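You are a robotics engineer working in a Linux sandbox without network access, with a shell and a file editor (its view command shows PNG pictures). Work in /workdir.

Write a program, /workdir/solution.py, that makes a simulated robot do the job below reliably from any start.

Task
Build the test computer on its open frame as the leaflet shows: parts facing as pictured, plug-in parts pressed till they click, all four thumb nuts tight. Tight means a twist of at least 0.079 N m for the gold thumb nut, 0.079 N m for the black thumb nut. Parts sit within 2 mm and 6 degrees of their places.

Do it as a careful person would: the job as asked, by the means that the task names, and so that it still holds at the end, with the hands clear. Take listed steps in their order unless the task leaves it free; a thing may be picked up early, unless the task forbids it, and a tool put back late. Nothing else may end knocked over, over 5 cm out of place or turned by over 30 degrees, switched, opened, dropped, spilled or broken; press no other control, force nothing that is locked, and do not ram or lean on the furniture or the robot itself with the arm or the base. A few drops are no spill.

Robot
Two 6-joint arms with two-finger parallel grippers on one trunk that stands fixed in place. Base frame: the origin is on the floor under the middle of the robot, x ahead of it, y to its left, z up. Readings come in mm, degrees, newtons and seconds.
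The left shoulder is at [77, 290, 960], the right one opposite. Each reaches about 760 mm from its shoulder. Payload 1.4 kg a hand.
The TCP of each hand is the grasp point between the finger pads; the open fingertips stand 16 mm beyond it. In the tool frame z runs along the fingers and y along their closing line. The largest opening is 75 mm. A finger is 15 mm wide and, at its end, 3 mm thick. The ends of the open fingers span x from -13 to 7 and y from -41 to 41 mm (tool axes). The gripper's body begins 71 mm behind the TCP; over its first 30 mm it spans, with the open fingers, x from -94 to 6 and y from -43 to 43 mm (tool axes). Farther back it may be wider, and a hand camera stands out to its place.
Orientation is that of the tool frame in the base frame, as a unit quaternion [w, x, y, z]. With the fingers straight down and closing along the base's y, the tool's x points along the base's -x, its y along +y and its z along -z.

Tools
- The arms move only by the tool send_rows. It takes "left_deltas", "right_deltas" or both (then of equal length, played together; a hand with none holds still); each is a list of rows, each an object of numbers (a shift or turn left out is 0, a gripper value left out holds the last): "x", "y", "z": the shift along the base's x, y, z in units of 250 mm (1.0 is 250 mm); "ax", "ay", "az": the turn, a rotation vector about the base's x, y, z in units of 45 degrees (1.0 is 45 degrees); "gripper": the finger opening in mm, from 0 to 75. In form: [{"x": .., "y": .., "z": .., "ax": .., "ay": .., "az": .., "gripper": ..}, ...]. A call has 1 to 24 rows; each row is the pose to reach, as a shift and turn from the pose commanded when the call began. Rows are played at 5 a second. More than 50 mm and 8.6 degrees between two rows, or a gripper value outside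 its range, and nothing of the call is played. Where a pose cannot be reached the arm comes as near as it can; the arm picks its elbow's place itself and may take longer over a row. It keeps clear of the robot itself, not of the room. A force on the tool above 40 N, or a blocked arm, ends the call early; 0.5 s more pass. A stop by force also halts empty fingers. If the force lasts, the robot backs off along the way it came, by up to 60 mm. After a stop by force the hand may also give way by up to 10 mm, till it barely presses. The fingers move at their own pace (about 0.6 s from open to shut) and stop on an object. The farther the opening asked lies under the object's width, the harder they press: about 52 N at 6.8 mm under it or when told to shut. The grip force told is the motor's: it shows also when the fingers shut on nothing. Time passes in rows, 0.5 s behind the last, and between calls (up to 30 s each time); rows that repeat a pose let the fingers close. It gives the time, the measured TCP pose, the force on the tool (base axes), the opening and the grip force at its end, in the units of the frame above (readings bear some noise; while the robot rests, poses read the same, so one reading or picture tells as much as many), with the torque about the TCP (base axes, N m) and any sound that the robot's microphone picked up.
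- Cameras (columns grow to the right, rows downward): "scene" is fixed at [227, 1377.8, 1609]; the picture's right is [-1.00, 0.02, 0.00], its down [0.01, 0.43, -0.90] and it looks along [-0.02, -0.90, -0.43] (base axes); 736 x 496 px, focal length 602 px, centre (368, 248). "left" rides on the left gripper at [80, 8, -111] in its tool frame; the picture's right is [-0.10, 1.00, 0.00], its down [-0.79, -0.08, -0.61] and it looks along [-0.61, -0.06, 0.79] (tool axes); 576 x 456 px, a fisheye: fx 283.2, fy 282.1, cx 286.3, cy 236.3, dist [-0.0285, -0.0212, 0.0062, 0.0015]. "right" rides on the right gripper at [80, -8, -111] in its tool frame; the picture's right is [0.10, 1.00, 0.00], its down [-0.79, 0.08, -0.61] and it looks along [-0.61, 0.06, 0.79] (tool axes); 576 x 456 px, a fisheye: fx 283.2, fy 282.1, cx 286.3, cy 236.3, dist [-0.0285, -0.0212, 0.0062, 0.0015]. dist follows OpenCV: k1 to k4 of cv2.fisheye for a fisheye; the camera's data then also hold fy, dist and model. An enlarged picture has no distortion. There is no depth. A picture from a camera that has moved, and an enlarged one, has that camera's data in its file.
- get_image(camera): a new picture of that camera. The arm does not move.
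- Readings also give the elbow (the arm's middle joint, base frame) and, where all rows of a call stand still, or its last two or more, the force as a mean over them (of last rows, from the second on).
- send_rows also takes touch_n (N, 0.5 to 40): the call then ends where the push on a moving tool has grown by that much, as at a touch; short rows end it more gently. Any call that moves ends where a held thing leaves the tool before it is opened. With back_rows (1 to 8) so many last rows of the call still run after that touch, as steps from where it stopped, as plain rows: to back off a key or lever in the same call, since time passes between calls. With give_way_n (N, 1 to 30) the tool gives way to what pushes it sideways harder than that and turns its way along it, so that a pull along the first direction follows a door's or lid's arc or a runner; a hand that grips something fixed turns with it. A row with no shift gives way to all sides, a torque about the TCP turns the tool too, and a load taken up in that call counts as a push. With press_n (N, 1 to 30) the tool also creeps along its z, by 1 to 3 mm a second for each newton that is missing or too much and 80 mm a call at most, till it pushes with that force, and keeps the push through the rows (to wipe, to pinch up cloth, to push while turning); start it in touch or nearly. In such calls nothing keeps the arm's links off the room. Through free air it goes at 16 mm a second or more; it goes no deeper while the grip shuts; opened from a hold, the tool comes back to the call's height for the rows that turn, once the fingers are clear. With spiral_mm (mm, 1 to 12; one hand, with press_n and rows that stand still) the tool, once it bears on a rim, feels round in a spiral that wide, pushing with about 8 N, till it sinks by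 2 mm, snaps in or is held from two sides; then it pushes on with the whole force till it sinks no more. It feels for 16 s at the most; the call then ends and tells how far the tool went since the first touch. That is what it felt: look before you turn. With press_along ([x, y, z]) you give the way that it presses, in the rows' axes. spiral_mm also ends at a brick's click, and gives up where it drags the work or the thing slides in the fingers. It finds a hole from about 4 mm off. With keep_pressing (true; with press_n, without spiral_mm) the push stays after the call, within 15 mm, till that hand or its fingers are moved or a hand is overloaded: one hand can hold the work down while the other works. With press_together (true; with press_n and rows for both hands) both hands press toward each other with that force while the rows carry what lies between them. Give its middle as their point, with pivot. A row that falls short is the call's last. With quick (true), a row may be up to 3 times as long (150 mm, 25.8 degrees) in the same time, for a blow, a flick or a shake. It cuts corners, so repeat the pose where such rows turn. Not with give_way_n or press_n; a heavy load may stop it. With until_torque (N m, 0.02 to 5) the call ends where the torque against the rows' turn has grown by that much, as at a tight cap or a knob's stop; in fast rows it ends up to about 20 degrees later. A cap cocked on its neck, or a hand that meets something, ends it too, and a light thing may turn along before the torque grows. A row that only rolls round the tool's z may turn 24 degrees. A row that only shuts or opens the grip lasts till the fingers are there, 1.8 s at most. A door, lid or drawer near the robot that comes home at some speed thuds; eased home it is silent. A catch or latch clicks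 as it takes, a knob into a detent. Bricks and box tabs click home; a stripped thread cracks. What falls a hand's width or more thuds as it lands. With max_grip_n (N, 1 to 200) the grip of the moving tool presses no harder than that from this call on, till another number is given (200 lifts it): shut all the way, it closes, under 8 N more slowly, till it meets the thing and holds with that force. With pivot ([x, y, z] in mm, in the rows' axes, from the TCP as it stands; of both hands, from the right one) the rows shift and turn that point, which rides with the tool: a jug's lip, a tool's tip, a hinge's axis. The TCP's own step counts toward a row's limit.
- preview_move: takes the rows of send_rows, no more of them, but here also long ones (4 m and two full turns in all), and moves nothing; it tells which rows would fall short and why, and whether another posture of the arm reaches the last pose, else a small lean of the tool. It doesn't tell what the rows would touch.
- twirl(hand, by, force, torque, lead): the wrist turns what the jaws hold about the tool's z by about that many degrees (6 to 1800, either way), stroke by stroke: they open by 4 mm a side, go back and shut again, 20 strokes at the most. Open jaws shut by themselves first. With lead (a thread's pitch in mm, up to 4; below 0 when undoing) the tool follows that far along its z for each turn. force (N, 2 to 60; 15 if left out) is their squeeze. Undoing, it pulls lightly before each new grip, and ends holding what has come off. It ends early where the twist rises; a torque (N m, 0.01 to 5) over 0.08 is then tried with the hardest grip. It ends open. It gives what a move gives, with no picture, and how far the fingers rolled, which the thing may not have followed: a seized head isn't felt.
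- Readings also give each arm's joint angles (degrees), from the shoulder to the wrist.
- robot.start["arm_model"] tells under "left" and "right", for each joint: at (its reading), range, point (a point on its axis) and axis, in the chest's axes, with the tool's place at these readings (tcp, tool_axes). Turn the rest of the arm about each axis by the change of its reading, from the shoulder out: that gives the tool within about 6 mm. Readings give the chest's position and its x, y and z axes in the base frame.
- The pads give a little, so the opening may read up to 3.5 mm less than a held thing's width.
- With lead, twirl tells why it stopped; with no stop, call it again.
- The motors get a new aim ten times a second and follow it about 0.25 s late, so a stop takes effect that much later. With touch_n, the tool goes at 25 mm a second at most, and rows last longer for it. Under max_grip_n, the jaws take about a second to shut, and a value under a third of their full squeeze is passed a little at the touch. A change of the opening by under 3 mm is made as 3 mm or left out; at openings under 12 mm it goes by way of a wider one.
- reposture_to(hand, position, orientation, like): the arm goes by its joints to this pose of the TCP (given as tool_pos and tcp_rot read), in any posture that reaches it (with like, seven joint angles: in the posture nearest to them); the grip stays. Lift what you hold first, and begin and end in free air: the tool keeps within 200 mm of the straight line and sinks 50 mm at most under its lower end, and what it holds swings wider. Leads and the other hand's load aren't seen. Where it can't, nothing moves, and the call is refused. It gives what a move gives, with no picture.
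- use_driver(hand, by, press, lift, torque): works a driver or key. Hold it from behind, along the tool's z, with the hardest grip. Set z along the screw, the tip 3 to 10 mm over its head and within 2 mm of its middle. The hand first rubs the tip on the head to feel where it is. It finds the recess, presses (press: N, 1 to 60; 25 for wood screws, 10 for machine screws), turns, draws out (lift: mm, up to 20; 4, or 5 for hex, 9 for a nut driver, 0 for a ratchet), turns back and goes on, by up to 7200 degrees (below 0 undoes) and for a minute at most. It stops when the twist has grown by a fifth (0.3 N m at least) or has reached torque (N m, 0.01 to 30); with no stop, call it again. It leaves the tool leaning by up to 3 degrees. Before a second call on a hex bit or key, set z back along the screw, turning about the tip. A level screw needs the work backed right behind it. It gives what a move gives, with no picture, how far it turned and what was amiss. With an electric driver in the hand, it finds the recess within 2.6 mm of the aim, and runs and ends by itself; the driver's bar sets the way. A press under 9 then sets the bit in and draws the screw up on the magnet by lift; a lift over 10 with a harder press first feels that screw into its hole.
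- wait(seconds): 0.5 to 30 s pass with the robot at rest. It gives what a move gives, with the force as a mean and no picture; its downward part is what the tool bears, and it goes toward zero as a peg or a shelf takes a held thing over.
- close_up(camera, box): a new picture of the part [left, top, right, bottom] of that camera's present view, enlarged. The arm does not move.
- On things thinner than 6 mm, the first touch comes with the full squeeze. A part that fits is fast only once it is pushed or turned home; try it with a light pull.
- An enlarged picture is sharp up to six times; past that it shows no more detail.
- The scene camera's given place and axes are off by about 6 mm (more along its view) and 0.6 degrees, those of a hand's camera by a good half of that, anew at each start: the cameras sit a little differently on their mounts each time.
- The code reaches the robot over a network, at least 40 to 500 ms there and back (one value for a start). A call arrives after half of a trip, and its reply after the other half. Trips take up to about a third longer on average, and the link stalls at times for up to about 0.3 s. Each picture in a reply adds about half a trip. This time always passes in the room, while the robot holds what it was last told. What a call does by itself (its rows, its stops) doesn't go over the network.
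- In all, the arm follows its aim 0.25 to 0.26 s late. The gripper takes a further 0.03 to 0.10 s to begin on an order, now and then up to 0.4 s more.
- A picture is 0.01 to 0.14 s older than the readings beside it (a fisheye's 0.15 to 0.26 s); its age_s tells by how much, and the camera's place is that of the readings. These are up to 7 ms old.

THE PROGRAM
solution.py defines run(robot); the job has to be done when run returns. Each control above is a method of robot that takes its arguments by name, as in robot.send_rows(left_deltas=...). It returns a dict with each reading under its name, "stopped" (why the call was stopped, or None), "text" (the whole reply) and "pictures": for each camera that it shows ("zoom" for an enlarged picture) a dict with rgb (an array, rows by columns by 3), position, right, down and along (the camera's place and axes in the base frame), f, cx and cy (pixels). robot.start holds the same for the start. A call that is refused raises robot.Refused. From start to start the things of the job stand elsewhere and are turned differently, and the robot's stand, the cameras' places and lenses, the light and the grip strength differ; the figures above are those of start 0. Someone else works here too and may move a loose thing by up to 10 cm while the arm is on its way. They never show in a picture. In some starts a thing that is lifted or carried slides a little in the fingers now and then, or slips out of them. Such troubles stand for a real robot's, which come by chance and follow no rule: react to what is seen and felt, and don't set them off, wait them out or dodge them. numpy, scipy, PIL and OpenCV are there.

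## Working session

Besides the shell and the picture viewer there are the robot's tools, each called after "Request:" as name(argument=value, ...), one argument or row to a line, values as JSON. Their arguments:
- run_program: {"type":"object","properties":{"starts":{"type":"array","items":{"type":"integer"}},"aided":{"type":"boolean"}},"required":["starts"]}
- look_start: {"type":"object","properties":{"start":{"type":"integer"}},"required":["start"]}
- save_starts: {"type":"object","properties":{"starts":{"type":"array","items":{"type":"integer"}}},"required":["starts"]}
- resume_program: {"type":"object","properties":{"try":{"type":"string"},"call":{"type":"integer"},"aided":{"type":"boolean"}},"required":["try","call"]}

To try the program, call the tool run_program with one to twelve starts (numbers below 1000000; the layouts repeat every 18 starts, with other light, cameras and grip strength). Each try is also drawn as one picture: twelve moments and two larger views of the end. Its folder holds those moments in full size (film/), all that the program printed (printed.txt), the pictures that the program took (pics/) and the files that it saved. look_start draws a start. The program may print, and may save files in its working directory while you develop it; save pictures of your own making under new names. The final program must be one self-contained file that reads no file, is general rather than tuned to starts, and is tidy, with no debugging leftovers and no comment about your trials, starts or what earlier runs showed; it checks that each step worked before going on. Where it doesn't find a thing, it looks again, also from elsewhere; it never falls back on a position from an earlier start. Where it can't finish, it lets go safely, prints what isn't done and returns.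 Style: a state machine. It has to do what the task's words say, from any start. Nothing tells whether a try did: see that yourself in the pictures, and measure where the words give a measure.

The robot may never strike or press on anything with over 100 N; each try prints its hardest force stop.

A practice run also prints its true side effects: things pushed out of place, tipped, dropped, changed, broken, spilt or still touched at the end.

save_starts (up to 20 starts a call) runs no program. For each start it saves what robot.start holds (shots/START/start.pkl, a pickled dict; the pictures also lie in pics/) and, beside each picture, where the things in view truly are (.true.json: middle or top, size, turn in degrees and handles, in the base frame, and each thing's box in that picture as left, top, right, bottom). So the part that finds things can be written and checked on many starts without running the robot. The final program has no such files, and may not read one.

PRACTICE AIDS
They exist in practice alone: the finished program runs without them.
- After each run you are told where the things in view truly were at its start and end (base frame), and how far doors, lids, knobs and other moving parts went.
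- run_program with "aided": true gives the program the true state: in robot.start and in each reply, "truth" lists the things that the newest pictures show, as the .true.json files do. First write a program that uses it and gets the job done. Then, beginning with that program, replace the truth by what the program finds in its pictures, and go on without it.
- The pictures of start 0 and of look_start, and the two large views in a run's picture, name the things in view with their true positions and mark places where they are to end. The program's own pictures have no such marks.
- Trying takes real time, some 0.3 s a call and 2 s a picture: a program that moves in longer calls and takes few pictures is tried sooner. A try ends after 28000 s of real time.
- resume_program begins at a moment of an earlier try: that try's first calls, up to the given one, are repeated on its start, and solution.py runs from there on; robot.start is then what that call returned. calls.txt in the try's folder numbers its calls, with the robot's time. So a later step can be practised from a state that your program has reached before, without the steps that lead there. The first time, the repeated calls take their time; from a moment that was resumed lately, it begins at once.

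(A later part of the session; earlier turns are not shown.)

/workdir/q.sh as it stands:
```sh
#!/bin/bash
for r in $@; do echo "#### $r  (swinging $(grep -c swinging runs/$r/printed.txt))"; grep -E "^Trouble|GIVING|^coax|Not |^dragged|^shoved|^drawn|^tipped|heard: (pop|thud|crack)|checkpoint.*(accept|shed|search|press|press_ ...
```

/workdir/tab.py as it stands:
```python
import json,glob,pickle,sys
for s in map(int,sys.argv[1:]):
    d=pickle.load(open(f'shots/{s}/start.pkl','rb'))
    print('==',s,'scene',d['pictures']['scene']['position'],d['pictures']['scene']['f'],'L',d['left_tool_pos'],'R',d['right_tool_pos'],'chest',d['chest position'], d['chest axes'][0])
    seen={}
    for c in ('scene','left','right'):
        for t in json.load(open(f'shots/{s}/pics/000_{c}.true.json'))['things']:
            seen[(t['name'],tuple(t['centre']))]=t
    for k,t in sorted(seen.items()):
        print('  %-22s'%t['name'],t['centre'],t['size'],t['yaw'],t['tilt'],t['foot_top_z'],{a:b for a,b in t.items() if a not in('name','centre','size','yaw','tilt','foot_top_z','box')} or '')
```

```bash
cd /workdir && ls && wc -l src/*.py && cat src/h_slide.py
```

```text
dev
dump.py
lib.py
m.py
mk.py
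old
p.sh
pics
q.sh
runs
shots
sims.sh
solution.py
src
start0
tab.py
   149 src/a_geom.py
    85 src/b_kin.py
   544 src/c_vision.py
   218 src/d_models.py
   115 src/d_parts.py
   182 src/e_world.py
   260 src/f_arm.py
   464 src/g_sight.py
   553 src/h_plan.py
   253 src/h_slide.py
   788 src/i_skills.py
   286 src/j_job.py
  3897 total


# ------------------------------------------------- things that no grasp fits

class Chart:
    """The cheapest ways along which a thing can slide from where it lies."""

    STEP = 5

    def __init__(self, thing, relief, arms):
        hull = ConvexHull((apply(thing.pose, thing.shape.corners) - thing.middle)[:, :2])
        inner, outer = -hull.equations[:, 2].max(), np.linalg.norm(hull.points, axis=1).max()
        floor = max(relief.heights(thing.middle[:2] + 0.8 * hull.points[hull.vertices]).min() - BENCH_TOP, 0.0)
        tall, low, edge = (relief.spaces(*limits)[::self.STEP, ::self.STEP]
                           for limits in ((-np.inf, floor + 6.0), (-np.inf, floor + 2.0), (-1.0, np.inf)))
        self.points = np.moveaxis(np.indices(tall.shape), 0, -1) * self.STEP + Relief.CORNER
        reach = np.min([np.linalg.norm(self.points - arm.chain.base[:2], axis=-1) for arm in arms], axis=0)
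        danger = sum(weight * np.maximum(need - space, 0) for weight, need, space in (
            (0.6, outer + 6, tall), (6.0, inner + 2, tall), (0.2, outer + 4, low), (3.0, inner + 2, low),
            (0.5, 45, edge), (8.0, 18, edge), (0.03, reach, 520)))
        index, links = np.arange(tall.size).reshape(tall.shape), []
        for step in itertools.product(range(-2, 3), repeat=2):
            if math.gcd(*step) == 1:
                here, there = index[2:-2, 2:-2].ravel(), np.roll(index, step, (0, 1))[2:-2, 2:-2].ravel()
                worse = np.maximum(danger.flat[there] - danger.flat[here], 0)
                links.append((self.STEP * norm(step) * (1 + 0.05 * danger.flat[there]) + 4.0 * worse, here, there))
        weights, *ends = map(np.concatenate, zip(*links))
        graph = coo_matrix((weights, ends), (tall.size,) * 2)
        self.costs, self.before = dijkstra(graph, indices=self.cell(thing.middle), return_predecessors=True)

    def cell(self, point):
        cells = np.rint((point[..., :2] - Relief.CORNER) / self.STEP).astype(int)
        return np.ravel_multi_index(tuple(np.moveaxis(cells, -1, 0)), self.points.shape[:2], mode="clip")

    def legs(self, goal):
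        """Ends of straight first legs of the way to a point."""
        cells = [self.cell(goal)]
        while self.before[cells[-1]] >= 0:
            cells.append(self.before[cells[-1]])
        way = np.vstack([self.points.reshape(-1, 2)[cells[:0:-1]], goal[:2]])
        straight = [k for k in range(1, len(way)) if norm(way[k] - way[0]) < 130
                    and np.abs((way[:k] - way[0]) @ unit(way[k] - way[0])[::-1].dot(np.diag((1, -1)))).max() < 5.0]
        return [way[k] for k in sorted({math.ceil(share * max(straight, default=0)) for share in (1.0, 0.6, 0.3)})]


def tipping_path(flip):
    """Tool poses and forces that roll the flat fan up over a tray's edge, which is the y axis, with x into the tray."""
    contact, tools, forces = np.array([-80.0, 0.0, 11.0]), [], []
    for angle in range(0, 91, 10):
        axes = hand_axes(180, np.interp(angle, (0, 90), (-20, 0))) @ rz(flip)
        tools.append(pose(ry(angle) @ contact - axes @ rz(-flip) @ (2.8 if flip else 6.6, 0, TIP), axes))
        forces.append(-6.0 * unit(ry(angle) @ contact))
    return np.array(tools), np.array(forces)


@functools.lru_cache(maxsize=None)
def pointings():
    """Poses of a shut hand whose lowest point is the origin, each with its roll."""
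    result = []
    for yaw, pitch, roll in itertools.product(range(-90, 91, 15), (0, 15, 30, 45, 55, 64), (0, 60, -60, 90, -90, 115, -115)):
        axes = hand_axes(yaw, pitch) @ rz(roll)
        tips = SHUT_TIPS @ axes.T
        result.append((pose(-tips[tips[:, 2] < tips[:, 2].min() + 0.3].mean(0), axes), roll))
    return result


class Coaxer:
    """Plans to slide a thing with the fingertips until it can be grasped, or, for the flat fan, tipped up."""

    def __init__(self, planner):
        self.planner, self.scene, self.arms = planner, planner.scene, planner.arms

    def plan(self, thing):
        if not self.scene.is_loose(thing):
            return None
        relief, here = self.scene.relief(thing), self.scene.grounded(thing)
        lying = settled(thing.kind, here, apply(here, thing.shape.corners)[:, 2].min())
        if np.ptp(apply(lying, thing.shape.corners)[:, 2]) > 35:
            return self.shove(thing, relief)
        chart = Chart(thing, relief, self.arms)
        if (lying @ grasps_of(thing.kind).frames)[:, 2, 2].min() < -0.12:
            goal = self.handy_place(thing, here, lying, relief, chart)
            return None if goal is None else self.stroke(thing, relief, chart, goal, 0.0)
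        tipping = self.tipping(thing, relief, chart)
        if tipping is None:
            return None
        goal = apply(tipping.place, (-48, 0, 0))
        askew = wrap(heading(tipping.place) - math.degrees(math.atan2(thing.pose[1, 1], thing.pose[0, 1])), 90)
        depth, along, _ = apply(inverse(tipping.place), thing.middle)
        if -64 < depth < -36 and abs(along) < 9 and abs(askew) < 16:
            return tipping
        return self.stroke(thing, relief, chart, goal, askew)

    def handy_place(self, thing, here, lying, relief, chart):
        """The point nearest along the chart where the thing is easy to grasp, unless it is so where it lies."""
        points, grasps = chart.points[::3, ::3].reshape(-1, 2), grasps_of(thing.kind)
        points = points[np.argsort(chart.costs[chart.cell(points)])][6:1500]
        for part in np.array_split(points, 30) if self.unease(thing, here[None], relief)[0] > 9.5 else ():
            places = np.array([shifted(lying, np.r_[point - thing.middle[:2], 0]) for point in part])
            costs = (self.planner.taking_costs(grasps, places, relief, relief)[0] + grasps.costs).min((1, 2))
            if costs.min() < 9.0:
                return part[np.argmin(costs + chart.costs[chart.cell(part)] / 25)]

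    def tipping(self, thing, relief, chart):
        """The move that tips the flat fan up at the best place along the trays' edges."""
        walls = []
        for tray, frame in trays():
            corners = apply(self.scene.bench.pose @ frame, tray.solids[0].corners[4:])
            for first, last in zip(corners, np.roll(corners, -1, 0)):
                along = unit(last - first)
                axes = np.c_[np.cross(UP, along), -along, UP]
                walls += [pose(first + along * length, axes) for length in np.arange(25, norm(last - first) - 25, 4)]
        walls = np.array(walls)
        lying, standing, near = (relief.heights(placed(walls, sheet(oblong(xs, (-half, half), 0), 2.0))).max(1) - BENCH_TOP
                                 for xs, half in (((-92, -3), 44), ((2, 17), 44), ((2, 25), 54)))
        middles = placed(walls, np.array([[-48.0, 0, 0]]))[:, 0]
        aside = np.abs(np.einsum("ki,ki->k", thing.middle - middles, walls[:, :3, 1]))
        extra = chart.costs[chart.cell(middles)] / 40 + 3.0 * (near > 5) + np.minimum(aside, 12) / 8
        good = (lying < 1) & (standing < 5) & (relief.heights(middles) > BENCH_TOP - 1)
        walls, extra, moves = walls[good], extra[good], []
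        for flip, opening in ((0, 40.0), (90, 0.0), (-90, 0.0)):
            tools = tipping_path(flip)[0][::3]
            path = Grasps([shifted(tools[0], (-25, 0, 0)), *tools], [opening] * 5, np.zeros(5))
            costs = self.planner.standing_costs(path, walls, relief)[0].max(2) + extra[:, None] + abs(flip) / 30
            if np.isfinite(costs).any():
                k, side = np.unravel_index(costs.argmin(), costs.shape)
                moves.append(Move("tip_up", self.arms[side], flip, 0.0, walls[k], opening, costs.min()))
        return min(moves, key=lambda move: move.cost, default=None)

    def touches(self, thing, way, paired):
        """Ways to set the fingertips on a thing's top. Those of a flat hand find little hold there."""
        around = [26.0 * rz(angle)[:, 0] for angle in range(0, 360, 45) if not paired]
        for offset in [-5.0 * way] if thing.shape.radius < 20 else [0 * way, *around]:
            above = thing.middle + offset + 150.0 * UP
            drop = cast([(thing.shape, thing.pose)], above, -UP[None])[0][0]
            for pointing, roll in pointings() if np.isfinite(drop) else ():
                if not paired or thing.name == "fan" and not roll:
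                    cost = 0.02 * norm(offset) + 0.05 * abs(np.cross(offset, way)[2]) + 15.0 * (lean(pointing) < 145)
                    yield shifted(pointing, above - drop * UP), 54.0 * paired, cost - paired

    @staticmethod
    def brink(thing, own, way):
        """Where a thing's top ends, going from its middle in some direction. own: its relief."""
        line = thing.middle + np.outer(np.arange(thing.shape.radius), way)
        heights = own.heights(line)
        return np.c_[line[:, :2], heights][heights > heights.max() - 1.2][-1]

    def rakes(self, thing, own, way):
        """Ways to lay the shut fingers of a flat hand over a thing's far edge."""
        edge = self.brink(thing, own, -way)
        for pointing, _ in pointings():
            ahead = unit(pointing[:3, 2] * (1, 1, 0) + 1e-6 * way)
            if lean(pointing) < 145 and ahead @ way < -0.88:
                tool = shifted(pointing, edge + 8.0 * ahead)
                points = GLOVE.at(tool[None], np.zeros(1))[0]
                yield raised(tool, (own.heights(points) - points[:, 2]).max()), 0.0, 1.0

    def straddles(self, thing, own, way):
        """Ways for a flat hand to set the pad of its upper finger on a thing's near edge, with the lower one beside it."""
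        for angle in range(0, 360, 20) if thing.shape.radius > 30 else ():
            edge = self.brink(thing, own, rz(angle)[:, 0])
            offset = (edge - thing.middle) * (1, 1, 0)
            for pointing, roll in pointings():
                axes, ahead = pointing[:3, :3], unit(pointing[:3, 2] * (1, 1, 0) + 1e-6 * way)
                if abs(roll) == 90 and lean(pointing) < 140 and ahead @ unit(offset) < -0.6:
                    tool = pose(edge + 6.0 * ahead - axes @ (0.3, 10.0 * np.sign(axes[2, 1]), TIP), axes)
                    yield tool, 20.0, 3.0 + 0.08 * abs(np.cross(offset, way)[2]) - 0.03 * offset @ way

    def sweeps(self, thing, own, way):
        """Ways to set the shut fingertips behind a thick thing, so as to push it along."""
        edge = self.brink(thing, own, -way)
        for (pointing, _), space in itertools.product(pointings(), (8.0, 13.0)) if edge[2] > BENCH_TOP + 20 else ():
            yield shifted(pointing, edge - space * way - 11.0 * UP), 0.0, 5.0 + 0.3 * space

    def stroke(self, thing, relief, chart, goal, askew):
        """The best straight slide along the way to a goal, which with two fingertips also turns the thing."""
        whole, own, moves = self.scene.relief(), Relief([(thing.shape, thing.pose)]), []
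        for end in chart.legs(goal):
            shift = np.r_[end - thing.middle[:2], 0.0]
            way, angle = unit(shift), np.clip(askew, -15 - 0.5 * norm(shift), 15 + 0.5 * norm(shift))
            single = [*self.touches(thing, way, False), *self.rakes(thing, own, way), *self.straddles(thing, own, way)]
            for action, angle, holds in (("drag", angle, list(self.touches(thing, way, True))), ("drag", 0.0, single),
                                         ("shove", 0.0, list(self.sweeps(thing, own, way)))):
                if holds:
                    places = np.array([shifted(turned_about(thing.pose, thing.middle, rz(share * angle)), share * shift)
                                       for share in (0.25, 0.5, 0.75, 1.0)])
                    cost, arm, frame, opening = self.best_hold(thing, Grasps(*zip(*holds)), places, whole, relief)
                    cost -= 12.0 * math.log(norm(shift) + 5) + 0.2 * abs(angle)
                    moves.append(Move(action, arm, frame, 0.0, places[-1], opening, cost, shift + 5.0 * way * (action == "shove")))
        return min((move for move in moves if np.isfinite(move.cost)), key=lambda move: move.cost, default=None)

    def best_hold(self, thing, holds, places, whole, relief):
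        """Cost, arm, pose on the thing and opening of the best of some hand poses with which to slide it through some places."""
        holds.frames = inverse(thing.pose) @ holds.frames
        costs = self.planner.standing_costs(holds, raised(thing.pose, 3.5)[None], whole)[0][0] + holds.costs
        chosen = np.isfinite(costs).any(0)
        costs[:, chosen] += self.planner.standing_costs(holds.some(chosen), places, relief)[0].max(0)
        side, k = np.unravel_index(costs.argmin(), costs.shape)
        return costs.min(), self.arms[side], holds.frames[k], holds.widths[k]

    def walls(self, thing):
        """Points on a thing's steep sides that a fingertip can come down to, each with a way to push there."""
        own, span = Relief([(thing.shape, thing.pose)], self.scene.bare), np.arange(-thing.shape.radius - 10, thing.shape.radius)
        for angle, aside in itertools.product(range(0, 360, 20), span[::9]):
            way = rz(angle)[:, 0]
            line = thing.middle + aside * np.cross(UP, way) + np.outer(span, way)
            heights = own.heights(line)
            steep = heights[3:] - heights[:-3] > 14
            for k in np.flatnonzero(steep[:-1] & ~steep[1:]):
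                for height in {heights[k + 3] - 9.0, np.clip(BENCH_TOP + 22.0, heights[k] + 5.0, heights[k + 3] - 9.0)}:
                    start = np.r_[line[k, :2], height] - 9.0 * way
                    (far,), _, (normal,), _ = cast([(thing.shape, thing.pose)], start, way[None])
                    if far < 20 and normal @ way < -0.75:
                        yield start, start + far * way, way

    def unease(self, thing, places, relief):
        """How hard a thing is to grasp at some places, going by its best few grasps with and without its neighbours."""
        grasps, result = grasps_of(thing.kind), 0.0
        for share, ground in ((1.0, relief), (0.4, self.scene.bare)):
            costs = (self.planner.taking_costs(grasps, places, ground, ground)[0] + grasps.costs).reshape(len(places), -1)
            result += share * np.minimum(np.sort(costs)[:, :3], 16.0).mean(1)
        return result

    def shove(self, thing, relief):
        """The sideways push after which a tall thing is likely to be easiest to grasp."""
        planner, step, pushes = self.planner, 13.0, []
        snags = relief.maps[1].take(relief.cells(apply(thing.pose, thing.kind.skin))) - apply(thing.pose, thing.kind.skin)[:, 2]
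        for start, contact, way in self.walls(thing):
            places = towed(thing, contact, 6 * step * way)
            points = placed(places, thing.kind.skin)
            snag = (relief.maps[1].take(relief.cells(points)) - points[..., 2] - np.maximum(snags, 1.0)).max(1)
            free = (snag < 6.0) & (relief.heights(points).min(1) > BENCH_TOP - 1) & [gap(thing.pose, place)[1] < 55 for place in places]
            places = places[:np.argmin([*free, False])]
            if len(places) >= 2:
                costs = np.convolve(np.r_[22.4, self.unease(thing, places, relief), 22.4], (0.3, 0.5, 0.2), "valid")
                middles = placed(places, thing.shape.middle[None])[:, 0, :2]
                reach = np.min([np.linalg.norm(middles - arm.chain.base[:2], axis=1) for arm in self.arms], axis=0)
                costs += 0.02 * np.abs(reach - 450) + 0.1 * np.maximum(reach - 640, 0)
                costs += np.maximum.accumulate(np.maximum(snag[:len(places)], 0)) + 0.03 * (contact[2] - BENCH_TOP)
                k = costs.argmin()
                pushes.append((costs[k], start, contact - start + (k + 1) * step * way, places[k]))
        whole, moves = self.scene.relief(), []
        hands = Grasps([frame for frame, _ in pointings()], np.zeros(len(pointings())), np.zeros(len(pointings())))
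        for cost, start, shift, place in sorted(pushes, key=lambda push: push[0]):
            costs = np.maximum(*(planner.standing_costs(hands, pose(point)[None], ground)[0][0]
                                 for point, ground in ((start, whole), (start + shift, relief))))
            side, k = np.unravel_index(costs.argmin(), costs.shape)
            if np.isfinite(costs.min()):
                grasp = inverse(thing.pose) @ shifted(hands.frames[k], start)
                moves.append(Move("shove", self.arms[side], grasp, 0.0, place, 0.0, cost + 0.5 * costs.min(), shift))
            if len(moves) == 12:
                break
        return min(moves, key=lambda move: move.cost, default=None)
```

```bash
cd /workdir && grep -n "checkpoint" runs/064_start38/printed.txt | tail -40; ./q.sh 064_start38 | tail -60
```

```text
1063:== checkpoint 911 pick memory t=1915 real=2458
1069:== checkpoint 920 deliver memory t=1935 real=2475
1090:== checkpoint 939 check memory t=1972 real=2545
1096:== checkpoint 942 accept memory t=1974 real=2550
1098:== checkpoint 942 pick cooler t=1974 real=2557
1105:== checkpoint 952 hand_over cooler t=2005 real=2582
1114:== checkpoint 967 deliver cooler t=2044 real=2620
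1126:== checkpoint 980 check cooler t=2072 real=2660
1130:== checkpoint 982 press cooler t=2073 real=2662
1137:== checkpoint 995 check cooler t=2100 real=2694
1141:== checkpoint 997 accept cooler t=2101 real=2696
1143:== checkpoint 997 pick fan t=2101 real=2703
1151:== checkpoint 1009 hand_over fan t=2134 real=2730
1160:== checkpoint 1025 deliver fan t=2177 real=2775
1172:== checkpoint 1039 check fan t=2209 real=2814
1176:== checkpoint 1041 press fan t=2211 real=2816
1182:== checkpoint 1056 check fan t=2246 real=2853
1186:== checkpoint 1058 accept fan t=2248 real=2856
1188:== checkpoint 1058 pick button t=2248 real=2857
1191:== checkpoint 1062 pick button t=2256 real=2864
1198:== checkpoint 1072 put_down button t=2274 real=2877
1201:== checkpoint 1079 pick button t=2290 real=2891
1209:== checkpoint 1089 put_down button t=2308 real=2906
1212:== checkpoint 1098 pick button t=2336 real=2931
1218:== checkpoint 1109 deliver button t=2357 real=2947
1232:== checkpoint 1124 check button t=2388 real=3000
1236:== checkpoint 1126 accept button t=2390 real=3002
1238:== checkpoint 1126 pick drive t=2390 real=3002
1249:== checkpoint 1139 deliver drive t=2414 real=3018
1270:== checkpoint 1159 check drive t=2454 real=3074
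1276:== checkpoint 1162 accept drive t=2456 real=3077
1278:== checkpoint 1162 pick card t=2456 real=3082
1285:== checkpoint 1172 deliver card t=2484 real=3103
1305:== checkpoint 1192 check card t=2529 real=3171
1311:== checkpoint 1195 press card t=2531 real=3176
1319:== checkpoint 1214 check card t=2574 real=3222
1323:== checkpoint 1216 press card t=2575 real=3224
1331:== checkpoint 1232 check card t=2604 real=3265
1335:== checkpoint 1234 accept card t=2606 real=3268
1336:== checkpoint 1234 finish card t=2606 real=3268
#### 064_start38  (swinging 19)
(14 searches) 
  drawn [-45.96 -45.96   0.  ] [-47.44 -52.61   2.66] (70.84530525874202, 1.829004391575733) [ 7.4  3.7 -9.6] 8.2
  drawn [-56.29  32.5    0.  ] [-63.25  29.47  -0.  ] (69.60460255276828, 1.4310938496207901) [ 6.7 -6.8 -6. ] 8.2
  drawn [-33.81   9.06   0.  ] [-50.25   5.46   1.33] (49.77178834196179, 4.3778424801579146) [ 7.6 -4.3 -8.8] 8.2
367 accept mainboard t=662; 421 accept gold nut t=818; 472 accept gold nut t=962; 495 accept processor t=1009; 535 accept contact frame t=1097; 567 accept heat sink t=1161; 628 accept black nut t=1324; (19 searches) 
  coax black nut drag left -21.35 0.0 [-46.46  51.4    0.  ] [714.98 265.01 740.01]
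  dragged [-46.46  51.4    0.  ] [-59.39  49.32 -13.24] [ 2.  -1.6  0.5]
(6 searches) 
  coax black nut drag left -18.59 0.0 [-47.94  33.51   0.  ] [714.85 245.01 739.87]
  dragged [-47.94  33.51   0.  ] [-55.22  29.23 -12.42] [ 3.7 -1.5  2. ]
(1 searches) 
  coax black nut drag left -20.43 0.0 [-48.62  54.24   0.  ] [714.92 265.11 740.99]
  dragged [-48.62  54.24   0.  ] [-54.43  48.79 -12.23] [ 2.9 -2.3  1.1]
(11 searches) 
  coax black nut drag left -19.88 0.0 [-49.73  54.18   0.  ] [714.9  264.99 739.65]
  dragged [-49.73  54.18   0.  ] [-57.24  51.05 -11.78] [ 2.3 -2.1  1.7]
(1 searches) 
  Trouble in 'make_room': the black nut cannot be got hold of
  Trouble in 'make_room': the black nut cannot be got hold of
  Trouble in 'make_room': the black nut cannot be got hold of
  Trouble in 'make_room': the black nut cannot be got hold of
  Trouble in 'make_room': the black nut cannot be got hold of
  Trouble in 'make_room': the black nut cannot be got hold of
  Trouble in 'make_room': the black nut cannot be got hold of
  Trouble in 'make_room': the black nut cannot be got hold of
  !!!! GIVING UP black nut
878 accept power module t=1845; 911 accept memory t=1915; 942 accept memory t=1974; 982 press cooler t=2073; 997 accept cooler t=2101; 1041 press fan t=2211; 1058 accept fan t=2248; 1126 accept button t=2390; 1162 accept drive t=2456; 1195 press card t=2531; 1216 press card t=2575; 1234 accept card t=2606; 
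  END calls 1235 t 2611.0 real 3271 cpu 365
```

```bash
cd /workdir && awk '/checkpoint 628/,/checkpoint 8[0-9][0-9] pick power/' runs/064_start38/printed.txt | cut -c1-220 | head -220; python3 tab.py 2
```

```text
== checkpoint 628 accept black nut t=1324 real=1779
== checkpoint 628 search black nut t=1324 real=1779
guess black nut 0.11 [759.37 213.2  746.64]
guess black nut 0.35 [569.27 126.45 756.71]
guess black nut 0.34 [569.66 128.09 756.71]
guess black nut 0.35 [436.01 104.35 776.03]
guess black nut 0.36 [436.35 108.22 776.82]
158 iden black nut     BAD q0.23 s0.19 c0.27 n174 su1.1 tw[-1.2  2.1  0.3  0.  -0.   0.3] @[436.9 109.2 769.7]
guess black nut 0.22 [528.27  72.92 772.84]
== checkpoint 632 search black nut t=1332 real=1789
guess black nut 0.25 [ 368.97 -333.14  746.64]
guess black nut 0.15 [ 371.11 -233.08  746.64]
guess black nut 0.21 [370.8  -90.08 746.64]
guess black nut 0.16 [ 465.68 -368.97  758.76]
== checkpoint 636 search black nut t=1340 real=1795
guess black nut 0.31 [ 453.08 -395.15  746.64]
guess black nut 0.14 [ 457.78 -390.94  747.44]
guess black nut 0.18 [ 509.06 -449.42  746.64]
guess black nut 0.34 [ 484.73 -196.86  758.64]
guess black nut 0.29 [ 483.24 -199.23  758.64]
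guess black nut 0.0 [ 443.94 -442.33  747.44]
== checkpoint 641 search black nut t=1346 real=1802
guess black nut 0.0 [ 751.64 -400.61  747.44]
guess black nut 0.28 [369.75  76.04 746.64]
guess black nut 0.2 [369.23  74.34 746.64]
guess black nut 0.14 [373.97 164.61 746.64]
guess black nut 0.27 [370.32  10.22 746.64]
guess black nut 0.3 [369.8    8.52 746.64]
== checkpoint 646 search black nut t=1354 real=1809
guess black nut 0.16 [ 435.21 -426.58  746.64]
guess black nut 0.17 [483.04 -21.45 770.09]
guess black nut 0.26 [ 486.05 -190.48  758.64]
guess black nut 0.24 [ 487.09 -191.23  758.64]
guess black nut 0.22 [760.59 212.09 746.64]
== checkpoint 650 search black nut t=1362 real=1816
guess black nut 0.16 [ 610.08 -295.75  771.04]
guess black nut 0.14 [ 589.86 -304.3   750.64]
guess black nut 0.25 [ 604.53 -351.56  750.64]
guess black nut 0.0 [ 732.8  -404.54  747.44]
== checkpoint 653 search black nut t=1370 real=1823
guess black nut 0.28 [490.29 -37.67 757.46]
guess black nut 0.36 [488.79 -37.76 757.46]
159 iden black nut     BAD q0.01 s0.00 c0.16 n39 su0.0 tw[-0.1  0.1  0.  -0.  -0.   0. ] @[489.  -36.2 750.8]
guess black nut 0.21 [545.59 118.54 796.62]
guess black nut 0.15 [760.4  212.12 746.64]
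guess black nut 0.27 [532.69  68.96 768.67]
guess black nut 0.17 [531.85  68.79 768.67]
== checkpoint 658 search black nut t=1377 real=1832
swinging [ 0.04  0.31 -0.6   0.47  0.12  0.06]
guess black nut 0.0 [ 503.88 -448.4   747.44]
guess black nut 0.34 [489.2  -46.71 769.01]
guess black nut 0.2 [490.84 -44.93 769.01]
guess black nut 0.29 [ 485.24 -216.04  758.4 ]
guess black nut 0.2 [ 485.57 -217.39  758.3 ]
guess black nut 0.18 [550.74 -45.46 796.7 ]
== checkpoint 664 search black nut t=1385 real=1841
guess black nut 0.5 [393.86  98.11 746.64]
guess black nut 0.33 [394.5   98.89 746.64]
guess black nut 0.34 [570.8  128.9  756.69]
guess black nut 0.36 [572.61 128.52 756.69]
160 iden black nut     BAD q0.27 s0.22 c0.33 n147 su1.6 tw[ 0.8  2.   0.8 -0.   0.   1.5] @[571.6 123.5 757.5]
guess black nut 0.15 [369.77 -66.42 746.64]
guess black nut 0.19 [392.2   20.67 757.98]
== checkpoint 669 search black nut t=1393 real=1850
guess black nut 0.43 [484.69 -46.17 769.02]
guess black nut 0.38 [484.88 -45.01 769.02]
161 iden black nut     BAD q0.29 s0.22 c0.37 n127 su1.4 tw[ 2.1  0.7 -3.   0.   0.   8.2] @[484.7 -51.4 766. ]
guess black nut 0.23 [ 478.33 -270.49  757.79]
guess black nut 0.02 [785.91 235.46 746.64]
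guess black nut 0.41 [ 538.16 -233.69  750.64]
guess black nut 0.29 [ 539.99 -235.46  750.64]
== checkpoint 674 search black nut t=1400 real=1858
guess black nut 0.27 [759.01 213.06 746.64]
guess black nut 0.36 [761.22 212.88 746.64]
162 iden black nut     BAD q0.56 s0.78 c0.40 n121 su1.3 tw[ 4.3 -1.  -4.   0.1  0.4 -0.3] @[764.9 212.7 736. ]
guess black nut 0.37 [575.78  83.86 756.79]
guess black nut 0.31 [575.78  83.75 756.79]
guess black nut 0.44 [576.81 127.37 756.7 ]
guess black nut 0.38 [577.   124.02 756.7 ]
163 iden black nut     BAD q0.25 s0.20 c0.32 n261 su1.3 tw[  0.3  -0.9   0.1   0.1  -0.  -11. ] @[577.4 115.7 756.8]
guess black nut 0.33 [581.57 142.25 746.64]
guess black nut 0.27 [581.62 142.06 746.64]
== checkpoint 681 search black nut t=1408 real=1871
guess black nut 0.34 [ 580.96 -357.15  750.64]
guess black nut 0.16 [ 580.96 -357.15  750.64]
guess black nut 0.69 [ 589.77 -282.59  750.64]
guess black nut 0.62 [ 589.77 -282.59  750.64]
164 iden black nut     BAD q0.64 s0.59 c0.69 n102 su2.4 tw[ -2.2   1.2   0.8   0.   -0.1 -20. ] @[ 596.4 -281.8  751.4]
guess black nut 0.09 [773.29 226.17 746.64]
guess black nut 0.22 [ 643.6  -436.29  746.64]
== checkpoint 686 search black nut t=1419 real=1879
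guess black nut 0.05 [911.73 295.86 746.64]
guess black nut 0.44 [439.1  101.06 769.1 ]
guess black nut 0.33 [434.5  107.11 776.79]
guess black nut 0.05 [940.05 281.67 746.64]
guess black nut 0.18 [ 433.99 -433.36  746.64]
== checkpoint 690 search black nut t=1428 real=1886
guess black nut 0.33 [ 503.34 -421.39  746.64]
guess black nut 0.29 [ 502.71 -422.07  746.64]
guess black nut 0.23 [ 581.15 -354.47  750.64]
guess black nut 0.0 [ 762.56 -411.53  747.44]
guess black nut 0.53 [ 538.58 -219.6   750.64]
guess black nut 0.3 [ 537.7  -221.83  750.64]
== checkpoint 695 search black nut t=1436 real=1894
guess black nut 0.0 [ 752.85 -490.48  747.44]
guess black nut 0.21 [765.25 213.27 746.64]
guess black nut 0.25 [ 686.58 -382.09  750.64]
guess black nut 0.07 [ 701.41 -378.64  746.64]
== checkpoint 698 search black nut t=1446 real=1901
swinging [ 0.01  0.4  -0.76  0.48 -0.04 -0.04]
guess black nut 0.29 [594.39 -53.07 746.64]
guess black nut 0.26 [594.39 -53.07 746.64]
guess black nut 0.3 [535.38  42.14 796.7 ]
guess black nut 0.18 [537.19  41.47 796.7 ]
guess black nut 0.19 [774.12 220.27 746.64]
guess black nut 0.11 [587.81 146.7  746.64]
== checkpoint 704 search black nut t=1456 real=1910
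guess black nut 0.15 [763.28 213.63 746.64]
guess black nut 0.23 [371.14 299.73 747.44]
guess black nut 0.24 [371.01 337.65 747.44]
== checkpoint 707 search black nut t=1465 real=1916
guess black nut 0.18 [ 374.67 -294.93  747.44]
guess black nut 0.17 [ 374.15 -361.1   746.64]
guess black nut 0.23 [ 714.31 -363.36  746.64]
guess black nut 0.34 [ 496.43 -406.01  747.44]
guess black nut 0.32 [ 497.58 -404.73  746.64]
== checkpoint 711 search black nut t=1472 real=1922
guess black nut 0.25 [759.26 216.83 746.64]
guess black nut 0.38 [758.01 215.69 746.64]
165 iden black nut     ok  q0.58 s0.74 c0.46 n186 su1.8 tw[ 3.  -3.6 -2.8  0.1  0.4  1.3] @[762.5 212.8 737.2]
hole black nut 14.85 1.0075433 0.62
choose black nut
== checkpoint 715 coax black nut t=1479 real=1928
coax black nut drag left -21.35 0.0 [-46.46  51.4    0.  ] [714.98 265.01 740.01]
== checkpoint 715 drag black nut t=1479 real=1929
166 meas black nut     ok  q0.51 s0.73 c0.36 n186 su1.9 tw[ 5.8 -1.7 -3.6  0.5  0.4  0.1] @[767.1 212.  736.4]
hole black nut 14.85 1.0169799 0.46
167 iden black nut     BAD q0.37 s0.39 c0.36 n457 su1.2 tw[ -0.2   1.4   0.5   0.   -0.  -10.4] @[771.  207.8 747.1]
dragged [-46.46  51.4    0.  ] [-59.39  49.32 -13.24] [ 2.  -1.6  0.5]
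168 meas black nut     BAD q0.26 s0.29 c0.24 n167 su6.5 tw[ 29.1 -24.6  10.7   1.5  -0.7   0.9] @[744.1 240.6 750.8]
== checkpoint 728 search black nut t=1509 real=1951
swinging [ 0.07  0.38 -0.76  0.6   0.01  0.13]
guess black nut 0.0 [ 556.   -318.5   765.72]
guess black nut 0.21 [ 613.92 -357.64  819.33]
guess black nut 0.0 [ 676.31 -364.69  821.47]
guess black nut 0.15 [ 634.91 -357.34  818.24]
guess black nut -1.1 [ 529.61 -449.22  801.55]
guess black nut 0.14 [ 636.5  -360.37  818.64]
== checkpoint 733 search black nut t=1518 real=1961
guess black nut -0.44 [758.75 212.88 749.83]
guess black nut 0.05 [514.05 135.99 759.63]
guess black nut 0.0 [558.45  60.41 799.11]
guess black nut 0.06 [543.03 136.27 762.8 ]
guess black nut 0.02 [464.74 134.89 758.73]
== checkpoint 737 search black nut t=1528 real=1968
guess black nut 0.38 [497.62 -51.86 767.17]
guess black nut 0.41 [496.81 -47.61 763.59]
   cand [(0.31, 109), (0.33, 133), (0.27, 76)] 0.27 1.02 0.61
169 iden black nut     BAD q0.33 s0.23 c0.49 n280 su0.8 tw[ 0.6 -0.6  0.8 -3.2  1.7  0.6] @[499.5 -57.1 771.8]
guess black nut -0.11 [ 500.   -236.68  750.27]
guess black nut 0.0 [404.66 -42.94 784.17]
guess black nut -0.03 [ 491.69 -402.7   778.65]
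guess black nut -0.37 [ 586.68 -316.87  773.38]
== checkpoint 741 search black nut t=1534 real=1977
guess black nut -0.44 [754.84 209.93 749.75]
guess black nut -0.6 [504.31 125.22 767.66]
guess black nut -0.21 [539.11  64.84 771.72]
guess black nut -0.08 [390.62  97.89 757.52]
guess black nut -0.22 [493.4  133.98 760.19]
== checkpoint 744 search black nut t=1543 real=1984
guess black nut -0.45 [490.27 -10.66 772.18]
guess black nut -0.06 [366.66  93.41 745.55]
guess black nut -0.09 [425.23   8.78 779.32]
guess black nut -0.28 [532.77  -1.14 783.95]
guess black nut -0.05 [366.16  45.13 745.85]
== checkpoint 747 search black nut t=1552 real=1992
guess black nut 0.09 [759.49 212.35 749.49]
   cand [(0.0, 0)] -1.91 1.05 0.76
170 iden black nut     BAD q0.00 s0.00 c0.00 n158 su0.0 tw[ 0.  0.  0. -0.  0.  0.] @[715. 265. 740.]
guess black nut 0.64 [761.44 211.38 747.66]
guess black nut 0.67 [762.36 211.47 746.54]
   cand [(0.54, 87), (0.58, 1), (0.53, 179), (0.52, 89)] 0.45 1.08 0.57
171 iden black nut     ok  q0.58 s0.78 c0.43 n176 su1.1 tw[ 2.  -0.1 -1.9  4.1  7.1 -0.1] @[763.6 211.6 738.6]
hole black nut 14.85 0.99495757 0.66
choose black nut
== checkpoint 752 coax black nut t=1562 real=2002
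coax black nut drag left -18.59 0.0 [-47.94  33.51   0.  ] [714.85 245.01 739.87]
== checkpoint 752 drag black nut t=1562 real=2002
172 meas black nut     ok  q0.53 s0.67 c0.41 n135 su1.2 tw[ 6.2  1.1 -1.7 -0.4  0.1 -0.1] @[769.  212.5 738.2]
   cand [(0.41, 90), (0.38, 90)] 0.46 0.95 0.57
173 iden black nut     BAD q0.41 s0.41 c0.40 n404 su0.8 tw[ 2.3  1.7 -0.6  0.  -0.   4.4] @[773.  214.9 746. ]
dragged [-47.94  33.51   0.  ] [-55.22  29.23 -12.42] [ 3.7 -1.5  2. ]
174 meas black nut     BAD q0.00 s0.00 c0.00 n202 su0.0 tw[ 0.   0.1  0.  -0.  -0.   0. ] @[714.9 245.1 739.9]
== checkpoint 766 search black nut t=1595 real=2029
guess black nut 0.12 [761.76 212.44 749.73]
guess black nut -0.3 [538.66  63.19 775.32]
guess black nut -0.57 [549.02  95.9  779.41]
guess black nut -0.08 [561.75 137.01 760.15]
guess black nut -0.21 [487.72  -7.67 770.21]
   cand [(0.0, 1)] -1.91 1.05 0.76
175 iden black nut     BAD q0.00 s0.00 c0.00 n150 su0.1 tw[ 0.   0.  -0.   0.1 -0.2 -0. ] @[714.9 245.1 739.8]
guess black nut 0.73 [763.72 210.84 746.3 ]
guess black nut 0.78 [762.05 211.6  747.92]
   cand [(0.58, 88), (0.61, 2), (0.55, 92), (0.61, 1), (0.61, 0), (0.57, 90), (0.56, 180), (0.57, 90)] 0.46 1.1 0.57
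176 iden black nut     ok  q0.61 s0.82 c0.45 n126 su3.4 tw[ 4.  -2.2 -3.6 11.7 24.1 -2.8] @[764.9 209.9 738.6]
hole black nut 14.85 1.0146672 0.61
choose black nut
== checkpoint 771 coax black nut t=1602 real=2040
coax black nut drag left -20.43 0.0 [-48.62  54.24   0.  ] [714.92 265.11 740.99]
== checkpoint 771 drag black nut t=1602 real=2040
177 meas black nut     ok  q0.53 s0.69 c0.41 n160 su1.3 tw[ 4.4  0.8 -2.7 -0.5  0.8 -0.2] @[767.9 211.6 738.3]
   cand [(0.43, 90), (0.42, 90)] 0.46 0.95 0.57
178 iden black nut     BAD q0.43 s0.43 c0.42 n412 su0.7 tw[ 0.8  0.9 -0.7 -0.   0.1  4.5] @[772.6 213.8 745.9]
dragged [-48.62  54.24   0.  ] [-54.43  48.79 -12.23] [ 2.9 -2.3  1.1]
179 meas black nut     BAD q0.00 s0.00 c0.00 n256 su0.1 tw[-0.7 -0.  -0.1  0.   0.   0. ] @[714.2 265.1 740.8]
== checkpoint 783 search black nut t=1631 real=2064
guess black nut -0.19 [757.36 209.62 749.49]
guess black nut -0.04 [538.34  63.78 771.93]
guess black nut -0.19 [483.97 135.07 759.77]
guess black nut -0.47 [529.43 106.34 773.38]
== 2 scene [ -718.2 -2933.3  1427.6] 641.7 L [298.8, 401.0, 956.9] R [347.8, -289.5, 960.1] chest [-0.0, -0.1, 960.1] [1.0, -0.0002, 0.0]
  bare mainboard         [615.0, 245.0, 776.0] [170.0, 170.0, 32.0] -90.0 0 [760.0, 792.0] 
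  black thumb nut        [409.0, 111.0, 747.0] [14.0, 14.0, 15.0] 18.0 0 [740.0, 755.0] 
  black thumb nut        [765.0, 193.0, 747.0] [14.0, 14.0, 15.0] -139.0 0 [740.0, 755.0] 
  chipset heat sink      [461.0, -30.0, 749.0] [20.0, 20.0, 18.0] 79.0 0 [740.0, 758.0] 
  contact frame          [465.0, 215.0, 759.0] [102.0, 54.0, 7.0] -90.0 0 [756.0, 763.0] 
  cooler fan             [552.0, -230.0, 784.0] [80.0, 25.0, 80.0] -90.0 0 [744.0, 824.0] 
  desktop processor      [465.0, 305.0, 758.0] [40.0, 40.0, 5.0] -90.0 0 [756.0, 761.0] 
  gold thumb nut         [433.0, -66.0, 747.0] [14.0, 14.0, 15.0] -87.0 0 [740.0, 755.0] 
  gold thumb nut         [474.0, 399.0, 747.0] [14.0, 14.0, 15.0] 77.0 0 [740.0, 755.0] 
  open test frame        [622.0, 2.0, 756.0] [238.0, 198.0, 33.0] -107.0 0 [740.0, 773.0] 
  plug-in power module   [470.0, -377.0, 763.0] [9.0, 50.0, 38.0] -90.0 0 [744.0, 782.0] 
  purple memory module   [449.0, -260.0, 760.0] [133.0, 7.0, 33.0] -90.0 3 [744.0, 777.0] 
  purple memory module   [490.0, -260.0, 760.0] [133.0, 7.0, 33.0] -90.0 3 [744.0, 777.0] 
  slim graphics card     [615.0, -380.0, 783.0] [19.0, 144.0, 78.0] -90.0 0 [744.0, 822.0] 
  start button module    [434.0, 31.0, 748.0] [16.0, 16.0, 21.0] -67.0 90 [740.0, 756.0] 
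  tower cooler           [480.0, -462.0, 767.0] [87.0, 68.0, 106.0] -88.0 118 [712.0, 822.0] 
```

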